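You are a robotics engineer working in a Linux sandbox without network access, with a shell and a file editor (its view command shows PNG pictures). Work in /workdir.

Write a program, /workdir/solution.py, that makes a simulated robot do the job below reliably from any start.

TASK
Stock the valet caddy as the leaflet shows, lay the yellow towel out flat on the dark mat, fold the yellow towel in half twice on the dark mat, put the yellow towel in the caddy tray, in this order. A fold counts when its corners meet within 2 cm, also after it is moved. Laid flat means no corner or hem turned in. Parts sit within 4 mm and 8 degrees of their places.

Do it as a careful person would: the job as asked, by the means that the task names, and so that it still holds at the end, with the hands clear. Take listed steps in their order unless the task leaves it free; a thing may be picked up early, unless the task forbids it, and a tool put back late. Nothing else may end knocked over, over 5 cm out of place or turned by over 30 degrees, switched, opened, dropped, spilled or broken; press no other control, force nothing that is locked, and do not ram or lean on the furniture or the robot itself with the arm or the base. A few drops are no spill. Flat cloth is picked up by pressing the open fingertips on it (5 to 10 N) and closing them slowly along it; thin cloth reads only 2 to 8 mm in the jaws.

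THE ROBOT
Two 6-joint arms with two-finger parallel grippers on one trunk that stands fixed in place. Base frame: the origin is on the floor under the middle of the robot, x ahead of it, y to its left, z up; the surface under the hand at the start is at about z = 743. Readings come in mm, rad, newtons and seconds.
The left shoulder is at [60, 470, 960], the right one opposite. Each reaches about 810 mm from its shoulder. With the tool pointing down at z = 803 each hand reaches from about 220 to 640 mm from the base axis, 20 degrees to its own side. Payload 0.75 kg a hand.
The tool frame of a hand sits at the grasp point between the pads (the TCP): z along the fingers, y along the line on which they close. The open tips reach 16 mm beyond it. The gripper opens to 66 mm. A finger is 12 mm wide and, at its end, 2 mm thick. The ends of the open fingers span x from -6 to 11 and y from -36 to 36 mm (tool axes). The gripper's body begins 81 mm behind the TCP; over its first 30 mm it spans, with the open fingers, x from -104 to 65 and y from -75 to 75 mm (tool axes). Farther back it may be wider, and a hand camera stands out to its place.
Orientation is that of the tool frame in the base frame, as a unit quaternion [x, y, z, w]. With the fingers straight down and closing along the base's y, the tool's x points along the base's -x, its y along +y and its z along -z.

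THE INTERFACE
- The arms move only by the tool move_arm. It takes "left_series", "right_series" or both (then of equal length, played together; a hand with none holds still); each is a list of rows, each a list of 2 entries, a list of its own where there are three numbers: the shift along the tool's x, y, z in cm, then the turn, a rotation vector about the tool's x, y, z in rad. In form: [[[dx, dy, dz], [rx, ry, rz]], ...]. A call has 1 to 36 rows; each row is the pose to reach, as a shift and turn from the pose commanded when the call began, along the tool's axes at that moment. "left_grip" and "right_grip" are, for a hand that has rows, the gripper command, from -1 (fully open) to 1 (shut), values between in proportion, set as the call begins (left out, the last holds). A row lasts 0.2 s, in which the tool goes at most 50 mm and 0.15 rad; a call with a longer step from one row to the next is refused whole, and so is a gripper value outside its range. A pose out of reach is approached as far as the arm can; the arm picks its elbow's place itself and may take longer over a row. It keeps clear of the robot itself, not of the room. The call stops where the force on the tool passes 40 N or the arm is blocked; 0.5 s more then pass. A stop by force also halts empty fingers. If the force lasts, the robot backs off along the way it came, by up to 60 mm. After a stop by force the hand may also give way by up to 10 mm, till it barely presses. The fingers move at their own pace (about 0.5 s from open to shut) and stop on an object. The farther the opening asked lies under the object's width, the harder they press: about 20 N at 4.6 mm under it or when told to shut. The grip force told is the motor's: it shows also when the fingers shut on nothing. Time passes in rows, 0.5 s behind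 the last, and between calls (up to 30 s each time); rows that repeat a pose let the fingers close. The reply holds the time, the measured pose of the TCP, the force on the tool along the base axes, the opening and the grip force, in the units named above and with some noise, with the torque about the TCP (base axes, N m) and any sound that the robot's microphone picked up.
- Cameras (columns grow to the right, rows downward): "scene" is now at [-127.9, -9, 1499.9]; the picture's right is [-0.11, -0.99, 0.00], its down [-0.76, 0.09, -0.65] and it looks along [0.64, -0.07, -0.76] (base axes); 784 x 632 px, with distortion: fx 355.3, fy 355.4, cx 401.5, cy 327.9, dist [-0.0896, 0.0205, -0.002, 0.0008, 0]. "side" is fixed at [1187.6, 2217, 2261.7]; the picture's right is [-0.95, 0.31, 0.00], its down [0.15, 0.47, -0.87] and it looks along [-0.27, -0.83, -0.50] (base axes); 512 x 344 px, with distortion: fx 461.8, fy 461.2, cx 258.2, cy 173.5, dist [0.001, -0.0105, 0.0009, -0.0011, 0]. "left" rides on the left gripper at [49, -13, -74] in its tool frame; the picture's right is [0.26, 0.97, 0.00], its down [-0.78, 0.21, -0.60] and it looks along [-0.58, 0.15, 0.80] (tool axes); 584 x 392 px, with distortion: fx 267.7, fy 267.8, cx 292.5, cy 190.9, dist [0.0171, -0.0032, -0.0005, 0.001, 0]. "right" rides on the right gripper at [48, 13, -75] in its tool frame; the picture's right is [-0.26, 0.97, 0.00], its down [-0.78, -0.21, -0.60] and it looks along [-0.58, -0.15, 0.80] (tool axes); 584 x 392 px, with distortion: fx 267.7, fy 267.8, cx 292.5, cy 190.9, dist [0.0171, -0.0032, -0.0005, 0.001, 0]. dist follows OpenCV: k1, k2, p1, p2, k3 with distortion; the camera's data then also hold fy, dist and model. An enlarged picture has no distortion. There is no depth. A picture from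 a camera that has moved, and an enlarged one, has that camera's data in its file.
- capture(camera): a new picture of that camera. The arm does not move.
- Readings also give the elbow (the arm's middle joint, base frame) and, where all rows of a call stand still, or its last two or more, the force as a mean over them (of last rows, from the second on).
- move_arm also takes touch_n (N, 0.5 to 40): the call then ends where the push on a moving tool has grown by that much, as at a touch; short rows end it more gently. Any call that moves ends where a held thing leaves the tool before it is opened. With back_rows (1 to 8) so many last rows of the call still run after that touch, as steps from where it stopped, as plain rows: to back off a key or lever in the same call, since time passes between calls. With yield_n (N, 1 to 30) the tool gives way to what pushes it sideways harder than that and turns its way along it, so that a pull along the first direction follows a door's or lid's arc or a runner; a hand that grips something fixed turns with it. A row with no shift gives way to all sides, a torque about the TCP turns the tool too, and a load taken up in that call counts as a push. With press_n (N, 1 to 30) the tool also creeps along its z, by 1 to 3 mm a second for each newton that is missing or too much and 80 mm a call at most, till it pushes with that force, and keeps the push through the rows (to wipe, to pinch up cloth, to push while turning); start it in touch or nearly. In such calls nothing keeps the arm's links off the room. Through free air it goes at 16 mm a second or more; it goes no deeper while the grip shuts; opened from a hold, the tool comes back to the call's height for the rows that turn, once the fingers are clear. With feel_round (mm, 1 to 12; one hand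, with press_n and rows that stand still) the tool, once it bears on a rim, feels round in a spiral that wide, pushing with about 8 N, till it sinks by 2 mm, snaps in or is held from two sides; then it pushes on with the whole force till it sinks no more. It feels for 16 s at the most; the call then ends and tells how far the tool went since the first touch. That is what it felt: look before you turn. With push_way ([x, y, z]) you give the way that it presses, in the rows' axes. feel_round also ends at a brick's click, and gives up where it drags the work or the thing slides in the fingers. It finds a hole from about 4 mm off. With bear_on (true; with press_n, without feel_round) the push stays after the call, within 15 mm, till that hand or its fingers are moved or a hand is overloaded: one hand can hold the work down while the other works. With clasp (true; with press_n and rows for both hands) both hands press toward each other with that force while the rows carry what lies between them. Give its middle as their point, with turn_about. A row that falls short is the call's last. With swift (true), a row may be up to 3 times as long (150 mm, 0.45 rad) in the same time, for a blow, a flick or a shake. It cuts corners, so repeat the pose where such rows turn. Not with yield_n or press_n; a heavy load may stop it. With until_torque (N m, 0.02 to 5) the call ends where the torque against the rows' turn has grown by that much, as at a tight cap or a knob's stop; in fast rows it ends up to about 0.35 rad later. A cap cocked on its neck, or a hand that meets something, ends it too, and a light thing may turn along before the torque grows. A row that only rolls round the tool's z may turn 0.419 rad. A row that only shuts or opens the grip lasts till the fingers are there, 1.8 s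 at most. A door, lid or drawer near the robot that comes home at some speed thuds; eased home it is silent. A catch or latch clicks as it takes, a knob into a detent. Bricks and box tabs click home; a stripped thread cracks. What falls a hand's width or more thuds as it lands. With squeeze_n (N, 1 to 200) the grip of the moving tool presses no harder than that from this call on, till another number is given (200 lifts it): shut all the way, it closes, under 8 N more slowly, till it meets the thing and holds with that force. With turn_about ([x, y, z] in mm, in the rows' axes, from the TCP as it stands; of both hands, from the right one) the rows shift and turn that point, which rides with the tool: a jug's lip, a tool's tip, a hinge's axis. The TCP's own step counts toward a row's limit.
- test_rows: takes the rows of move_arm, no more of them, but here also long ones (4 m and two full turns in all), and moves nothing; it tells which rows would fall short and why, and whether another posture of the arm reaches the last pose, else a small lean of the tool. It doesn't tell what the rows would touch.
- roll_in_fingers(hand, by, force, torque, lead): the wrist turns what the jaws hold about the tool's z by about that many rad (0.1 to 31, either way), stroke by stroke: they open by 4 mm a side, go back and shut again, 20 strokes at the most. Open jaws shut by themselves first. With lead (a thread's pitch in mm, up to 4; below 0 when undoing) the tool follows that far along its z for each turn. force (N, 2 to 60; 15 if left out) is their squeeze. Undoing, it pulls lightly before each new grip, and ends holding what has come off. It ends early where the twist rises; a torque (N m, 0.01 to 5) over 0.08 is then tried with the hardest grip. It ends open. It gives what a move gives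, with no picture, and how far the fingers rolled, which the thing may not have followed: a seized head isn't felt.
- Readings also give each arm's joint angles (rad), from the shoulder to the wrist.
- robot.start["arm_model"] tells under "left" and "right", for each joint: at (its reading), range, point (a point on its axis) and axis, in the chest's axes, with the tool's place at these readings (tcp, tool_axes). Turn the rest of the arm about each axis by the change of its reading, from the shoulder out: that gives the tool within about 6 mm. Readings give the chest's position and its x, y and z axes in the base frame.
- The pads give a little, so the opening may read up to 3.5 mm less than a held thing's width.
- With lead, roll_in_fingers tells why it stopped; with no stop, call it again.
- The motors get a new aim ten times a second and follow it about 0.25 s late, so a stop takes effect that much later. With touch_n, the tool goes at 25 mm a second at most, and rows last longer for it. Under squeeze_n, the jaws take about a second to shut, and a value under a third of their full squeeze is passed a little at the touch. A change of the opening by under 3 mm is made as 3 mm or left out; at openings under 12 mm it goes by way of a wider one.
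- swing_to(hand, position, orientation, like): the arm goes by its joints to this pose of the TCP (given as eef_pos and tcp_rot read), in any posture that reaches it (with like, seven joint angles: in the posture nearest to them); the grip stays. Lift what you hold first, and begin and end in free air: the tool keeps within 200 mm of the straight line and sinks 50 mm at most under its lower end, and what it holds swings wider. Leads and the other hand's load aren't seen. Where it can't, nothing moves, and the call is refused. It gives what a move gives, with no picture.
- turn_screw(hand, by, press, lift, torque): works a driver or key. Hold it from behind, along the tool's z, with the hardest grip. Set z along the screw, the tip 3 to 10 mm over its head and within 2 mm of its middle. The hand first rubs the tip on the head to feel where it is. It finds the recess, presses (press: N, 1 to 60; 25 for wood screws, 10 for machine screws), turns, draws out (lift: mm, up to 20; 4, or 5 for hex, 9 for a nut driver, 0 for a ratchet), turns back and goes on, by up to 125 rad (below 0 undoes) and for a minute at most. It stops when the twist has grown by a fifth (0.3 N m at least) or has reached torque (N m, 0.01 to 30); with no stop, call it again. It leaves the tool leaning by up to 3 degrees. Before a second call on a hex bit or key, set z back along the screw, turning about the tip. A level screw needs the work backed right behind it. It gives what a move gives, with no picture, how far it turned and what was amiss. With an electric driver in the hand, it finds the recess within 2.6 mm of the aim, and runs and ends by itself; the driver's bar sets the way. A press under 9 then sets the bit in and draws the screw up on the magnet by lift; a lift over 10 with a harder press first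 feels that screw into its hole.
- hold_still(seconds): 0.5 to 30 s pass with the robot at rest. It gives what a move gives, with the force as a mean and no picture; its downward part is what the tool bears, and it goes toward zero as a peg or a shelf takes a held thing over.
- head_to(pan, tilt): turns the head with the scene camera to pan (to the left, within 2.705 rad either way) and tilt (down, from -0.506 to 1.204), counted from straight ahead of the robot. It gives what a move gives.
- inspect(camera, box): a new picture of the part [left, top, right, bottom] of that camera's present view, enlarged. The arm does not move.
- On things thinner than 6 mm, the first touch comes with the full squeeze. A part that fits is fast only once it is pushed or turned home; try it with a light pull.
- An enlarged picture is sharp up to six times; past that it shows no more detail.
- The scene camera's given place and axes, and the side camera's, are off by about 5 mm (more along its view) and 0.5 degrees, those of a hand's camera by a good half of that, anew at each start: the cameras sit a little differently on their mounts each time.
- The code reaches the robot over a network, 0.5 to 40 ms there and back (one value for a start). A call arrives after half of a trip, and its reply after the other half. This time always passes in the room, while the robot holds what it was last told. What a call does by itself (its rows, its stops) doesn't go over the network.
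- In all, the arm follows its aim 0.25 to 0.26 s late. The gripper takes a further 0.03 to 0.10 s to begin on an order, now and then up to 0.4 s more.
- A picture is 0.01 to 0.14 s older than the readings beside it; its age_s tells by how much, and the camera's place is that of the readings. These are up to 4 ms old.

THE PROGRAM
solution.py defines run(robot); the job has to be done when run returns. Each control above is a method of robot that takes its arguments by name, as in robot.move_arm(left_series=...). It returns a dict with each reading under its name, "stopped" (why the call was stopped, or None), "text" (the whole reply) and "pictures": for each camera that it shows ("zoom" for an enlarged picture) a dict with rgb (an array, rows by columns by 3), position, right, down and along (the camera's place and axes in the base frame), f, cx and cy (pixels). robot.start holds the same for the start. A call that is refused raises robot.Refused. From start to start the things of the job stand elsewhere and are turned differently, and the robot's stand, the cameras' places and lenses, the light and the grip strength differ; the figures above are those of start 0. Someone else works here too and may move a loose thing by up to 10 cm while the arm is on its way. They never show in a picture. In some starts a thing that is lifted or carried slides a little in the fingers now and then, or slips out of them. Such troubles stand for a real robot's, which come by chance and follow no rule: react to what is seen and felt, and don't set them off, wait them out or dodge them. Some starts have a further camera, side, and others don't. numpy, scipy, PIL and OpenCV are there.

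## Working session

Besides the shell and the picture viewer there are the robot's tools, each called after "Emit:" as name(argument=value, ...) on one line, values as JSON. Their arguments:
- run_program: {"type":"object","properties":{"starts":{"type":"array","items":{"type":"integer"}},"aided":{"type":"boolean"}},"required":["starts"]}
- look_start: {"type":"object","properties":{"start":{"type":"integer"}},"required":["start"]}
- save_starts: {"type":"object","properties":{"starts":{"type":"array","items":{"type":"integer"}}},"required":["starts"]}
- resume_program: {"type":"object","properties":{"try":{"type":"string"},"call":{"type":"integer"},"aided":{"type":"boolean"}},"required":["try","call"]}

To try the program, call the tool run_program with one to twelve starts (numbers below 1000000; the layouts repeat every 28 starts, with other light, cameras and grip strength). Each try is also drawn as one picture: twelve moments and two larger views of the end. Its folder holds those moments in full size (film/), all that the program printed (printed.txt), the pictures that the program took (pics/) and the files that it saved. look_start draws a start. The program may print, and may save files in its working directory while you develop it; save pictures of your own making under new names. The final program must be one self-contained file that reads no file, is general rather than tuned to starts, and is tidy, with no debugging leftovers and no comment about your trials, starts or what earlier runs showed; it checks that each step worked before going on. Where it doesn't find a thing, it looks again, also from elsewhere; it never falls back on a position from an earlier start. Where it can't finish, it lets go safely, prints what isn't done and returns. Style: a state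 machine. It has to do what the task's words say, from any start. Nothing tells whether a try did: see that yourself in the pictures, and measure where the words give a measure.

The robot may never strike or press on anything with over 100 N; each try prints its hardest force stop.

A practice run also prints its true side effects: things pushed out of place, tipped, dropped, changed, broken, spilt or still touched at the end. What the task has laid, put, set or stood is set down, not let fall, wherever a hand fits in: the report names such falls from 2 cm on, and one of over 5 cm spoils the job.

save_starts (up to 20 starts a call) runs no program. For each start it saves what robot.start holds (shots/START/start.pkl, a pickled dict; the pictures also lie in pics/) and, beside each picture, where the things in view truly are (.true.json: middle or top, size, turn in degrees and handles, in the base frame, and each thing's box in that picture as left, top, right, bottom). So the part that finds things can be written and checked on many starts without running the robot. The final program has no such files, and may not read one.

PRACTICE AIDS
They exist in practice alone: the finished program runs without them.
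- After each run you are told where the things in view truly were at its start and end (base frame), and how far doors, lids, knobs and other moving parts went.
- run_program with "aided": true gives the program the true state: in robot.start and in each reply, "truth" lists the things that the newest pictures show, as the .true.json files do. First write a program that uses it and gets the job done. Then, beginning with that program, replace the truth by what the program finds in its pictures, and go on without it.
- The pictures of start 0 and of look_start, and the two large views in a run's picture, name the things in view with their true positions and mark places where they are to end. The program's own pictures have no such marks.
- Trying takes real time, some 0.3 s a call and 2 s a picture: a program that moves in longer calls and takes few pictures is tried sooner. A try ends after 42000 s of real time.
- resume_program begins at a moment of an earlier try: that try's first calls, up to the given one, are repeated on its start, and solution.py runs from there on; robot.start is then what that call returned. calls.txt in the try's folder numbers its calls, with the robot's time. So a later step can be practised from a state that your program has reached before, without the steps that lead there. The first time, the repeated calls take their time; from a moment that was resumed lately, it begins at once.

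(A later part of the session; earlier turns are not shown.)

Emit:
run_program(starts=[544,545,546,547,548,549,550,551,552,553,554,555], aided=true)

```text
start 544: the program ran to its end; ended at 1948 s after 1124 calls; force stops 0; side effects: none; picture: runs/151_start544/film.png
truly, at the start (base frame, mm): valet caddy middle [402.0, -473.0, 760.0], turned -39.0 degrees; glass cleaner bottle middle [254.0, 250.0, 800.0], turned -56.0 degrees; wax bottle middle [371.0, 210.0, 800.0], turned -97.0 degrees; wheel cleaner bottle middle [263.0, 426.0, 800.0], turned 154.0 degrees; touch-up paint stick middle [235.0, 361.0, 782.0], turned 161.0 degrees; lacquer stick middle [261.0, 180.0, 782.0], turned 65.0 degrees; door seal stick middle [488.0, 434.0, 782.0], turned -55.0 degrees; lock oil stick middle [323.0, 308.0, 782.0], turned 12.0 degrees; yellow towel middle [526.0, 283.0, 758.0], its own corners [[506.0, 312.0, 742.0], [609.0, 226.0, 760.0], [596.0, 243.0, 778.0], [374.0, 334.0, 741.0]], 30% lying open; dark mat top [435.0, -60.0, 743.0], turned -90.0 degrees; caddy tray top [365.0, -519.0, 744.0], turned -39.0 degrees
truly, at the end (base frame, mm): valet caddy middle [389.0, -476.0, 760.0], turned -41.0 degrees; glass cleaner bottle middle [422.0, -335.0, 808.0], turned -103.0 degrees; wax bottle middle [473.0, -380.0, 808.0], turned -175.0 degrees; wheel cleaner bottle middle [524.0, -425.0, 808.0], turned -157.0 degrees; touch-up paint stick middle [376.0, -374.0, 790.0], turned 130.0 degrees; lacquer stick middle [414.0, -408.0, 790.0], turned 63.0 degrees; door seal stick middle [453.0, -441.0, 790.0], turned -139.0 degrees; lock oil stick middle [491.0, -475.0, 790.0], turned -32.0 degrees; yellow towel middle [466.0, -18.0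, 745.0], its own corners [[558.0, 133.0, 747.0], [318.0, 134.0, 744.0], [318.0, -180.0, 744.0], [580.0, -168.0, 753.0]], 86% lying open; dark mat top [435.0, -60.0, 743.0], turned -90.0 degrees; caddy tray top [350.0, -520.0, 744.0], turned -41.0 degrees
CHECK_TRAY: the towel does not lie folded in the tray
MATCH_AGAIN: the towel does not lie folded in the tray
MATCH_AGAIN: the towel does not lie folded in the tray
MATCH_AGAIN: the towel does not lie folded in the tray
DOUBLE: the towel is not where it was laid
DOUBLE: the towel is not held by a corner
SPREAD: the fingers did not catch the towel's hem

start 545: the program ran to its end; ended at 1993 s after 1207 calls; force stops 0; side effects: none; picture: runs/151_start545/film.png
truly, at the start (base frame, mm): valet caddy middle [350.0, -482.0, 760.0], turned 6.0 degrees; glass cleaner bottle middle [272.0, 342.0, 800.0], turned -94.0 degrees; wax bottle middle [360.0, 210.0, 800.0], turned 155.0 degrees; wheel cleaner bottle middle [410.0, 448.0, 800.0], turned 47.0 degrees; touch-up paint stick middle [240.0, 403.0, 782.0], turned 166.0 degrees; lacquer stick middle [335.0, 344.0, 782.0], turned -30.0 degrees; door seal stick middle [299.0, 216.0, 782.0], turned 44.0 degrees; lock oil stick middle [335.0, 411.0, 782.0], turned 80.0 degrees; yellow towel middle [571.0, 299.0, 755.0], its own corners [[570.0, 306.0, 741.0], [650.0, 271.0, 741.0], [536.0, 232.0, 763.0], [431.0, 387.0, 741.0]], 31% lying open; dark mat top [435.0, -60.0, 743.0], turned -90.0 degrees; caddy tray top [356.0, -541.0, 744.0], turned 6.0 degrees
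truly, at the end (base frame, mm): valet caddy middle [350.0, -483.0, 760.0], turned 6.0 degrees; glass cleaner bottle middle [268.0, -363.0, 808.0], turned -178.0 degrees; wax bottle middle [336.0, -357.0, 808.0], turned 84.0 degrees; wheel cleaner bottle middle [404.0, -350.0, 808.0], turned 73.0 degrees; touch-up paint stick middle [266.0, -423.0, 790.0], turned 177.0 degrees; lacquer stick middle [318.0, -418.0, 790.0], turned -30.0 degrees; door seal stick middle [367.0, -412.0, 790.0], turned 65.0 degrees; lock oil stick middle [419.0, -407.0, 790.0], turned 114.0 degrees; yellow towel middle [355.0, -549.0, 750.0], its own corners [[280.0, -619.0, 764.0], [292.0, -626.0, 745.0], [282.0, -625.0, 745.0], [282.0, -635.0, 750.0]], 26% lying open; dark mat top [435.0, -60.0, 743.0], turned -90.0 degrees; caddy tray top [357.0, -541.0, 744.0], turned 6.0 degrees
CHECK_STOCK: the touch-up paint stick does not stand in its hole
TAKE_SECOND: a move ended early: a hand fell short
DOUBLE: the towel is not where it was laid
DOUBLE: the towel is not held by a corner
CHECK_TRAY: the towel's corners do not meet in the tray

start 546: the program ran to its end; ended at 1884 s after 1149 calls; force stops 0; side effects: none; picture: runs/151_start546/film.png
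truly, at the start (base frame, mm): valet caddy middle [414.0, -460.0, 760.0], turned -73.0 degrees; glass cleaner bottle middle [428.0, 404.0, 800.0], turned -103.0 degrees; wax bottle middle [344.0, 228.0, 800.0], turned 115.0 degrees; wheel cleaner bottle middle [250.0, 239.0, 800.0], turned -167.0 degrees; touch-up paint stick middle [261.0, 337.0, 782.0], turned 158.0 degrees; lacquer stick middle [334.0, 360.0, 782.0], turned -31.0 degrees; door seal stick middle [306.0, 414.0, 782.0], turned -161.0 degrees; lock oil stick middle [285.0, 473.0, 782.0], turned 140.0 degrees; yellow towel middle [582.0, 275.0, 757.0], its own corners [[589.0, 294.0, 741.0], [655.0, 225.0, 747.0], [639.0, 211.0, 776.0], [449.0, 342.0, 742.0]], 29% lying open; dark mat top [435.0, -60.0, 743.0], turned -90.0 degrees; caddy tray top [357.0, -477.0, 744.0], turned -73.0 degrees
truly, at the end (base frame, mm): valet caddy middle [414.0, -460.0, 760.0], turned -73.0 degrees; glass cleaner bottle middle [515.0, -358.0, 808.0], turned 95.0 degrees; wax bottle middle [535.0, -421.0, 808.0], turned 135.0 degrees; wheel cleaner bottle middle [555.0, -487.0, 808.0], turned -144.0 degrees; touch-up paint stick middle [456.0, -367.0, 790.0], turned 81.0 degrees; lacquer stick middle [473.0, -416.0, 790.0], turned -73.0 degrees; door seal stick middle [487.0, -463.0, 790.0], turned 160.0 degrees; lock oil stick middle [501.0, -512.0, 790.0], turned 73.0 degrees; yellow towel middle [403.0, -26.0, 748.0], its own corners [[272.0, -190.0, 749.0], [318.0, 86.0, 760.0], [505.0, 135.0, 744.0], [577.0, -150.0, 744.0]], 79% lying open; dark mat top [435.0, -60.0, 743.0], turned -90.0 degrees; caddy tray top [357.0, -477.0, 744.0], turned -73.0 degrees
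DOUBLE: the towel is not where it was laid

start 547: the program ran to its end; ended at 1249 s after 686 calls; force stops 0; side effects: none; picture: runs/151_start547/film.png
truly, at the start (base frame, mm): valet caddy middle [440.0, -464.0, 760.0], turned 68.0 degrees; glass cleaner bottle middle [493.0, 423.0, 800.0], turned -175.0 degrees; wax bottle middle [258.0, 208.0, 800.0], turned -178.0 degrees; wheel cleaner bottle middle [324.0, 286.0, 800.0], turned -118.0 degrees; touch-up paint stick middle [380.0, 418.0, 782.0], turned 24.0 degrees; lacquer stick middle [352.0, 176.0, 782.0], turned 148.0 degrees; door seal stick middle [249.0, 396.0, 782.0], turned -96.0 degrees; lock oil stick middle [246.0, 268.0, 782.0], turned 90.0 degrees; yellow towel middle [501.0, 288.0, 758.0], its own corners [[481.0, 318.0, 742.0], [577.0, 223.0, 762.0], [555.0, 215.0, 769.0], [373.0, 364.0, 741.0]], 31% lying open; dark mat top [435.0, -60.0, 743.0], turned -90.0 degrees; caddy tray top [494.0, -486.0, 744.0], turned 68.0 degrees
truly, at the end (base frame, mm): valet caddy middle [440.0, -464.0, 760.0], turned 68.0 degrees; glass cleaner bottle middle [296.0, -480.0, 808.0], turned 107.0 degrees; wax bottle middle [321.0, -417.0, 808.0], turned 156.0 degrees; wheel cleaner bottle middle [346.0, -353.0, 808.0], turned 62.0 degrees; touch-up paint stick middle [348.0, -509.0, 790.0], turned 48.0 degrees; lacquer stick middle [307.0, 136.0, 755.0], turned 115.0 degrees; door seal stick middle [385.0, -414.0, 790.0], turned -20.0 degrees; lock oil stick middle [405.0, -367.0, 790.0], turned -161.0 degrees; yellow towel middle [493.0, 263.0, 758.0], its own corners [[481.0, 318.0, 741.0], [578.0, 224.0, 762.0], [563.0, 209.0, 762.0], [340.0, 234.0, 741.0]], 30%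 lying open; dark mat top [435.0, -60.0, 743.0], turned -90.0 degrees; caddy tray top [494.0, -486.0, 744.0], turned 68.0 degrees
HAND_OVER: the lacquer stick is not where it was
HAND_OVER: the lacquer stick is not where it was
SEAT_PART: the lacquer stick is not where it was
HAND_OVER: the lacquer stick is not where it was
SEAT_PART: the lacquer stick is not where it was
SEAT_PART: the lacquer stick is not where it was
HAND_OVER: the lacquer stick is not where it was
HAND_OVER: the lacquer stick is not where it was
FIND_PARTS: not all parts are to be seen
SEAT_PART: the lacquer stick is not where it was
SEAT_PART: the lacquer stick is not where it was
SEAT_PART: the lacquer stick is not where it was
Not done: stock the caddy; lay the towel out flat; fold it twice; put it in the tray

start 548: the program ran to its end; ended at 2166 s after 1269 calls; force stops 0; side effects: none; picture: runs/151_start548/film.png
truly, at the start (base frame, mm): valet caddy middle [397.0, -395.0, 760.0], turned 7.0 degrees; glass cleaner bottle middle [378.0, 518.0, 800.0], turned -16.0 degrees; wax bottle middle [248.0, 299.0, 800.0], turned -114.0 degrees; wheel cleaner bottle middle [346.0, 345.0, 800.0], turned -91.0 degrees; touch-up paint stick middle [412.0, 302.0, 782.0], turned -93.0 degrees; lacquer stick middle [311.0, 466.0, 782.0], turned -4.0 degrees; door seal stick middle [314.0, 421.0, 782.0], turned 164.0 degrees; lock oil stick middle [254.0, 441.0, 782.0], turned 134.0 degrees; yellow towel middle [534.0, 409.0, 758.0], its own corners [[505.0, 413.0, 741.0], [608.0, 319.0, 742.0], [596.0, 358.0, 744.0], [392.0, 442.0, 741.0]], 28% lying open; dark mat top [435.0, 40.0, 743.0], turned -90.0 degrees; caddy tray top [404.0, -454.0, 744.0], turned 7.0 degrees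; valet leaflet middle [759.0, -71.0, 873.0], turned -93.0 degrees
truly, at the end (base frame, mm): valet caddy middle [397.0, -395.0, 760.0], turned 7.0 degrees; glass cleaner bottle middle [315.0, -278.0, 808.0], turned -114.0 degrees; wax bottle middle [382.0, -269.0, 808.0], turned -156.0 degrees; wheel cleaner bottle middle [448.0, -260.0, 808.0], turned -37.0 degrees; touch-up paint stick middle [312.0, -337.0, 790.0], turned -104.0 degrees; lacquer stick middle [363.0, -330.0, 790.0], turned -31.0 degrees; door seal stick middle [414.0, -324.0, 790.0], turned 16.0 degrees; lock oil stick middle [466.0, -318.0, 790.0], turned 151.0 degrees; yellow towel middle [437.0, -17.0, 745.0], its own corners [[296.0, 157.0, 745.0], [603.0, 121.0, 749.0], [580.0, -190.0, 741.0], [269.0, -156.0, 744.0]], 97% lying open; dark mat top [435.0, 40.0, 743.0], turned -90.0 degrees; caddy tray top [404.0, -454.0, 744.0], turned 7.0 degrees; valet leaflet middle [759.0, -71.0, 873.0], turned -93.0 degrees
DOUBLE: the towel is not held by a corner
MATCH_ONCE: the towel's edges are not to be seen
MATCH_ONCE: the towel's edges are not to be seen
MATCH_ONCE: the towel's edges are not to be seen
DOUBLE: the towel is not held by a corner
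DRAW_OUT: the fingers did not catch the towel

start 549: the program ran to its end; ended at 2263 s after 1326 calls; force stops 0; side effects: none; picture: runs/151_start549/film.png
truly, at the start (base frame, mm): valet caddy middle [453.0, -480.0, 760.0], turned -100.0 degrees; glass cleaner bottle middle [253.0, 433.0, 800.0], turned 38.0 degrees; wax bottle middle [250.0, 359.0, 800.0], turned 89.0 degrees; wheel cleaner bottle middle [430.0, 433.0, 800.0], turned -74.0 degrees; touch-up paint stick middle [369.0, 198.0, 782.0], turned -107.0 degrees; lacquer stick middle [274.0, 184.0, 782.0], turned 33.0 degrees; door seal stick middle [527.0, 176.0, 782.0], turned -173.0 degrees; lock oil stick middle [335.0, 396.0, 782.0], turned -161.0 degrees; yellow towel middle [501.0, 288.0, 758.0], its own corners [[481.0, 318.0, 742.0], [577.0, 223.0, 762.0], [555.0, 215.0, 769.0], [373.0, 364.0, 741.0]], 31% lying open; dark mat top [435.0, -60.0, 743.0], turned -90.0 degrees; caddy tray top [395.0, -471.0, 744.0], turned -100.0 degrees
truly, at the end (base frame, mm): valet caddy middle [453.0, -480.0, 760.0], turned -100.0 degrees; glass cleaner bottle middle [589.0, -435.0, 808.0], turned -160.0 degrees; wax bottle middle [580.0, -501.0, 808.0], turned -116.0 degrees; wheel cleaner bottle middle [567.0, -569.0, 808.0], turned -146.0 degrees; touch-up paint stick middle [533.0, -416.0, 790.0], turned 118.0 degrees; lacquer stick middle [525.0, -467.0, 790.0], turned -48.0 degrees; door seal stick middle [515.0, -517.0, 790.0], turned 108.0 degrees; lock oil stick middle [508.0, -567.0, 790.0], turned 115.0 degrees; yellow towel middle [356.0, -470.0, 760.0], its own corners [[334.0, -415.0, 761.0], [237.0, -481.0, 741.0], [312.0, -432.0, 745.0], [309.0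, -420.0, 749.0]], 22% lying open; dark mat top [435.0, -60.0, 743.0], turned -90.0 degrees; caddy tray top [395.0, -471.0, 744.0], turned -100.0 degrees
CHECK_FOLDS: the folded towel's corners do not meet
DOUBLE: the towel is not where it was laid
MATCH_AGAIN: the towel does not lie folded in the tray
MATCH_AGAIN: the towel does not lie folded in the tray
MATCH_AGAIN: the towel does not lie folded in the tray

start 550: the program ran to its end; ended at 2427 s after 1330 calls; force stops 0; side effects: none; picture: runs/151_start550/film.png
truly, at the start (base frame, mm): valet caddy middle [405.0, -509.0, 760.0], turned 16.0 degrees; glass cleaner bottle middle [340.0, 298.0, 800.0], turned -119.0 degrees; wax bottle middle [273.0, 396.0, 800.0], turned -74.0 degrees; wheel cleaner bottle middle [346.0, 190.0, 800.0], turned -106.0 degrees; touch-up paint stick middle [239.0, 298.0, 782.0], turned -157.0 degrees; lacquer stick middle [259.0, 143.0, 782.0], turned -65.0 degrees; door seal stick middle [369.0, 368.0, 782.0], turned 120.0 degrees; lock oil stick middle [288.0, 214.0, 782.0], turned -89.0 degrees; yellow towel middle [553.0, 281.0, 758.0], its own corners [[529.0, 307.0, 741.0], [634.0, 250.0, 741.0], [574.0, 187.0, 772.0], [420.0, 381.0, 741.0]], 37% lying open; dark mat top [435.0, -110.0, 743.0], turned -90.0 degrees; caddy tray top [421.0, -566.0, 744.0], turned 16.0 degrees
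truly, at the end (base frame, mm): valet caddy middle [404.0, -509.0, 760.0], turned 16.0 degrees; glass cleaner bottle middle [304.0, -407.0, 808.0], turned 108.0 degrees; wax bottle middle [368.0, -386.0, 808.0], turned -141.0 degrees; wheel cleaner bottle middle [433.0, -369.0, 808.0], turned -40.0 degrees; touch-up paint stick middle [311.0, -464.0, 790.0], turned -135.0 degrees; lacquer stick middle [360.0, -452.0, 790.0], turned -17.0 degrees; door seal stick middle [409.0, -436.0, 790.0], turned 83.0 degrees; lock oil stick middle [458.0, -423.0, 790.0], turned -66.0 degrees; yellow towel middle [415.0, -68.0, 746.0], its own corners [[575.0, -223.0, 746.0], [267.0, -222.0, 753.0], [315.0, 81.0, 744.0], [541.0, 75.0, 744.0]], 87% lying open; dark mat top [435.0, -110.0, 743.0], turned -90.0 degrees; caddy tray top [421.0, -566.0, 744.0], turned 16.0 degrees
CHECK_FOLDS: the folded towel's corners do not meet
DOUBLE: the towel is not where it was laid
DOUBLE: the towel is not where it was laid
DOUBLE: the towel is not where it was laid
SPREAD: the hands would meet
SPREAD: the hands would meet
SPREAD: the hands would meet

start 551: the program ran to its end; ended at 1917 s after 1197 calls; force stops 0; side effects: none; picture: runs/151_start551/film.png
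truly, at the start (base frame, mm): valet caddy middle [394.0, -407.0, 760.0], turned 88.0 degrees; glass cleaner bottle middle [368.0, 267.0, 800.0], turned -125.0 degrees; wax bottle middle [517.0, 468.0, 800.0], turned -104.0 degrees; wheel cleaner bottle middle [398.0, 511.0, 800.0], turned -166.0 degrees; touch-up paint stick middle [316.0, 440.0, 782.0], turned 60.0 degrees; lacquer stick middle [269.0, 238.0, 782.0], turned -70.0 degrees; door seal stick middle [329.0, 363.0, 782.0], turned -35.0 degrees; lock oil stick middle [248.0, 300.0, 782.0], turned -169.0 degrees; yellow towel middle [554.0, 319.0, 761.0], its own corners [[557.0, 332.0, 741.0], [646.0, 289.0, 757.0], [552.0, 248.0, 761.0], [417.0, 368.0, 741.0]], 29% lying open; dark mat top [435.0, -10.0, 743.0], turned -90.0 degrees; caddy tray top [453.0, -408.0, 744.0], turned 88.0 degrees
truly, at the end (base frame, mm): valet caddy middle [394.0, -407.0, 760.0], turned 88.0 degrees; glass cleaner bottle middle [266.0, -472.0, 808.0], turned -159.0 degrees; wax bottle middle [266.0, -404.0, 808.0], turned 152.0 degrees; wheel cleaner bottle middle [268.0, -335.0, 808.0], turned -2.0 degrees; touch-up paint stick middle [323.0, -481.0, 790.0], turned 72.0 degrees; lacquer stick middle [326.0, -430.0, 790.0], turned -152.0 degrees; door seal stick middle [326.0, -380.0, 790.0], turned -128.0 degrees; lock oil stick middle [329.0, -328.0, 790.0], turned -47.0 degrees; yellow towel middle [468.0, -422.0, 752.0], its own corners [[492.0, -514.0, 786.0], [521.0, -505.0, 776.0], [517.0, -508.0, 745.0], [543.0, -462.0, 752.0]], 26% lying open; dark mat top [435.0, -10.0, 743.0], turned -90.0 degrees; caddy tray top [453.0, -409.0, 744.0], turned 88.0 degrees
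CHECK_TRAY: the towel's corners do not meet in the tray
CHECK_TRAY: the towel's corners do not meet in the tray
CHECK_TRAY: the towel's corners do not meet in the tray

start 552: the program ran to its end; ended at 434 s after 203 calls; force stops 0; side effects: none; picture: runs/151_start552/film.png
truly, at the start (base frame, mm): valet caddy middle [442.0, -457.0, 760.0], turned -96.0 degrees; glass cleaner bottle middle [334.0, 312.0, 800.0], turned -152.0 degrees; wax bottle middle [422.0, 144.0, 800.0], turned -100.0 degrees; wheel cleaner bottle middle [424.0, 393.0, 800.0], turned -161.0 degrees; touch-up paint stick middle [341.0, 148.0, 782.0], turned 133.0 degrees; lacquer stick middle [357.0, 252.0, 782.0], turned 65.0 degrees; door seal stick middle [359.0, 421.0, 782.0], turned -88.0 degrees; lock oil stick middle [314.0, 201.0, 782.0], turned -76.0 degrees; yellow towel middle [632.0, 224.0, 761.0], its own corners [[600.0, 220.0, 742.0], [721.0, 210.0, 750.0], [721.0, 235.0, 778.0], [493.0, 199.0, 741.0]], 24% lying open; dark mat top [485.0, -110.0, 743.0], turned -90.0 degrees; caddy tray top [383.0, -451.0, 744.0], turned -96.0 degrees
truly, at the end (base frame, mm): valet caddy middle [442.0, -457.0, 760.0], turned -96.0 degrees; glass cleaner bottle middle [334.0, 312.0, 800.0], turned -152.0 degrees; wax bottle middle [422.0, 144.0, 800.0], turned -100.0 degrees; wheel cleaner bottle middle [424.0, 393.0, 800.0], turned -161.0 degrees; touch-up paint stick middle [341.0, 148.0, 782.0], turned 133.0 degrees; lacquer stick middle [357.0, 252.0, 782.0], turned 65.0 degrees; door seal stick middle [359.0, 421.0, 782.0], turned -88.0 degrees; lock oil stick middle [314.0, 201.0, 782.0], turned -76.0 degrees; yellow towel middle [632.0,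 224.0, 761.0], its own corners [[600.0, 220.0, 742.0], [721.0, 210.0, 750.0], [721.0, 235.0, 778.0], [493.0, 199.0, 741.0]], 24% lying open; dark mat top [485.0, -110.0, 743.0], turned -90.0 degrees; caddy tray top [383.0, -451.0, 744.0], turned -96.0 degrees
  return _methods._mean(a, axis=axis, dtype=dtype,
  ret = um.true_divide(
solution.py:747: RuntimeWarning: invalid value encountered in divide
  return np.clip((value - low) / (high - low), 0, 1)
FIND_PARTS: not all parts are to be seen
FIND_PARTS: not all parts are to be seen
FIND_PARTS: not all parts are to be seen
FIND_PARTS: not all parts are to be seen
FIND_PARTS: not all parts are to be seen
FIND_PARTS: not all parts are to be seen
Not done: stock the caddy; lay the towel out flat; fold it twice; put it in the tray

start 553: the program ran to its end; ended at 2112 s after 1266 calls; force stops 0; side effects: none; picture: runs/151_start553/film.png
truly, at the start (base frame, mm): valet caddy middle [417.0, -451.0, 760.0], turned -87.0 degrees; glass cleaner bottle middle [297.0, 336.0, 800.0], turned 120.0 degrees; wax bottle middle [251.0, 186.0, 800.0], turned 160.0 degrees; wheel cleaner bottle middle [349.0, 435.0, 800.0], turned -47.0 degrees; touch-up paint stick middle [404.0, 209.0, 782.0], turned -1.0 degrees; lacquer stick middle [247.0, 407.0, 782.0], turned 79.0 degrees; door seal stick middle [330.0, 233.0, 782.0], turned -87.0 degrees; lock oil stick middle [233.0, 247.0, 782.0], turned 165.0 degrees; yellow towel middle [530.0, 267.0, 756.0], its own corners [[511.0, 281.0, 741.0], [601.0, 170.0, 750.0], [586.0, 237.0, 776.0], [396.0, 322.0, 741.0]], 30% lying open; dark mat top [435.0, -60.0, 743.0], turned -90.0 degrees; caddy tray top [358.0, -454.0, 744.0], turned -87.0 degrees
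truly, at the end (base frame, mm): valet caddy middle [417.0, -451.0, 760.0], turned -87.0 degrees; glass cleaner bottle middle [541.0, -375.0, 808.0], turned -32.0 degrees; wax bottle middle [544.0, -442.0, 808.0], turned 136.0 degrees; wheel cleaner bottle middle [547.0, -511.0, 808.0], turned -96.0 degrees; touch-up paint stick middle [481.0, -370.0, 790.0], turned -83.0 degrees; lacquer stick middle [484.0, -421.0, 790.0], turned 30.0 degrees; door seal stick middle [486.0, -472.0, 790.0], turned -171.0 degrees; lock oil stick middle [489.0, -523.0, 790.0], turned 175.0 degrees; yellow towel middle [383.0, -97.0, 749.0], its own corners [[460.0, -178.0, 747.0], [453.0, -174.0, 745.0], [443.0, -163.0, 762.0], [459.0, -172.0, 751.0]], 26% lying open; dark mat top [435.0, -60.0, 743.0], turned -90.0 degrees; caddy tray top [358.0, -454.0, 744.0], turned -87.0 degrees; valet leaflet middle [793.0, -75.0, 873.0], turned -80.0 degrees
CHECK_FOLDS: the folded towel's corners do not meet
DOUBLE: the towel is not where it was laid
CHECK_FOLDS: the folded towel's corners do not meet
DOUBLE: the towel is not where it was laid
DRAW_OUT: the fingers did not catch the towel
DOUBLE: the towel is not where it was laid
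CHECK_FOLDS: the folded towel's corners do not meet

start 554: the program ran to its end; ended at 2503 s after 1409 calls; force stops 0; side effects: none; picture: runs/151_start554/film.png
truly, at the start (base frame, mm): valet caddy middle [368.0, -381.0, 760.0], turned 96.0 degrees; glass cleaner bottle middle [381.0, 509.0, 800.0], turned -90.0 degrees; wax bottle middle [316.0, 302.0, 800.0], turned -78.0 degrees; wheel cleaner bottle middle [267.0, 369.0, 800.0], turned -158.0 degrees; touch-up paint stick middle [245.0, 478.0, 782.0], turned 22.0 degrees; lacquer stick middle [320.0, 549.0, 782.0], turned 67.0 degrees; door seal stick middle [235.0, 297.0, 782.0], turned -115.0 degrees; lock oil stick middle [242.0, 551.0, 782.0], turned 16.0 degrees; yellow towel middle [487.0, 389.0, 760.0], its own corners [[457.0, 408.0, 742.0], [575.0, 330.0, 754.0], [560.0, 341.0, 775.0], [354.0, 404.0, 742.0]], 23% lying open; dark mat top [385.0, 40.0, 743.0], turned -90.0 degrees; caddy tray top [427.0, -375.0, 744.0], turned 96.0 degrees; valet leaflet middle [733.0, -43.0, 873.0], turned -95.0 degrees
truly, at the end (base frame, mm): valet caddy middle [368.0, -381.0, 760.0], turned 96.0 degrees; glass cleaner bottle middle [248.0, -461.0, 808.0], turned -154.0 degrees; wax bottle middle [241.0, -395.0, 808.0], turned -179.0 degrees; wheel cleaner bottle middle [234.0, -326.0, 808.0], turned 80.0 degrees; touch-up paint stick middle [307.0, -465.0, 790.0], turned 88.0 degrees; lacquer stick middle [303.0, -414.0, 790.0], turned -67.0 degrees; door seal stick middle [297.0, -363.0, 790.0], turned 20.0 degrees; lock oil stick middle [291.0, -313.0, 790.0], turned -141.0 degrees; yellow towel middle [376.0, -40.0, 751.0], its own corners [[461.0, -119.0, 747.0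], [458.0, -124.0, 749.0], [452.0, -133.0, 748.0], [302.0, 11.0, 754.0]], 27% lying open; dark mat top [385.0, 40.0, 743.0], turned -90.0 degrees; caddy tray top [427.0, -375.0, 744.0], turned 96.0 degrees; valet leaflet middle [733.0, -43.0, 873.0], turned -95.0 degrees
STRETCH: the hands would meet
DOUBLE: the right hand does not reach [257. -13. 895.]
CHECK_FOLDS: the folded towel's corners do not meet

start 555: the program ran to its end; ended at 1891 s after 1130 calls; force stops 0; side effects: none; picture: runs/151_start555/film.png
truly, at the start (base frame, mm): valet caddy middle [476.0, -385.0, 760.0], turned 20.0 degrees; glass cleaner bottle middle [312.0, 446.0, 800.0], turned 72.0 degrees; wax bottle middle [300.0, 304.0, 800.0], turned -87.0 degrees; wheel cleaner bottle middle [366.0, 315.0, 800.0], turned 25.0 degrees; touch-up paint stick middle [352.0, 562.0, 782.0], turned 65.0 degrees; lacquer stick middle [244.0, 291.0, 782.0], turned -81.0 degrees; door seal stick middle [389.0, 486.0, 782.0], turned -138.0 degrees; lock oil stick middle [242.0, 400.0, 782.0], turned -172.0 degrees; yellow towel middle [582.0, 408.0, 759.0], its own corners [[592.0, 422.0, 741.0], [645.0, 310.0, 758.0], [603.0, 336.0, 783.0], [484.0, 537.0, 741.0]], 33% lying open; dark mat top [435.0, 40.0, 743.0], turned -90.0 degrees; caddy tray top [496.0, -441.0, 744.0], turned 20.0 degrees
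truly, at the end (base frame, mm): valet caddy middle [476.0, -385.0, 760.0], turned 20.0 degrees; glass cleaner bottle middle [368.0, -289.0, 808.0], turned -14.0 degrees; wax bottle middle [432.0, -266.0, 808.0], turned -179.0 degrees; wheel cleaner bottle middle [497.0, -242.0, 808.0], turned 95.0 degrees; touch-up paint stick middle [382.0, -347.0, 790.0], turned -14.0 degrees; lacquer stick middle [428.0, -329.0, 790.0], turned -11.0 degrees; door seal stick middle [478.0, -312.0, 790.0], turned 49.0 degrees; lock oil stick middle [524.0, -295.0, 790.0], turned -105.0 degrees; yellow towel middle [396.0, 20.0, 760.0], its own corners [[431.0, -15.0, 749.0], [410.0, 14.0, 744.0], [386.0, -34.0, 749.0], [403.0, -30.0, 744.0]], 21% lying open; dark mat top [435.0, 40.0, 743.0], turned -90.0 degrees; caddy tray top [496.0, -441.0, 744.0], turned 20.0 degrees
DOUBLE: the towel is not where it was laid
```

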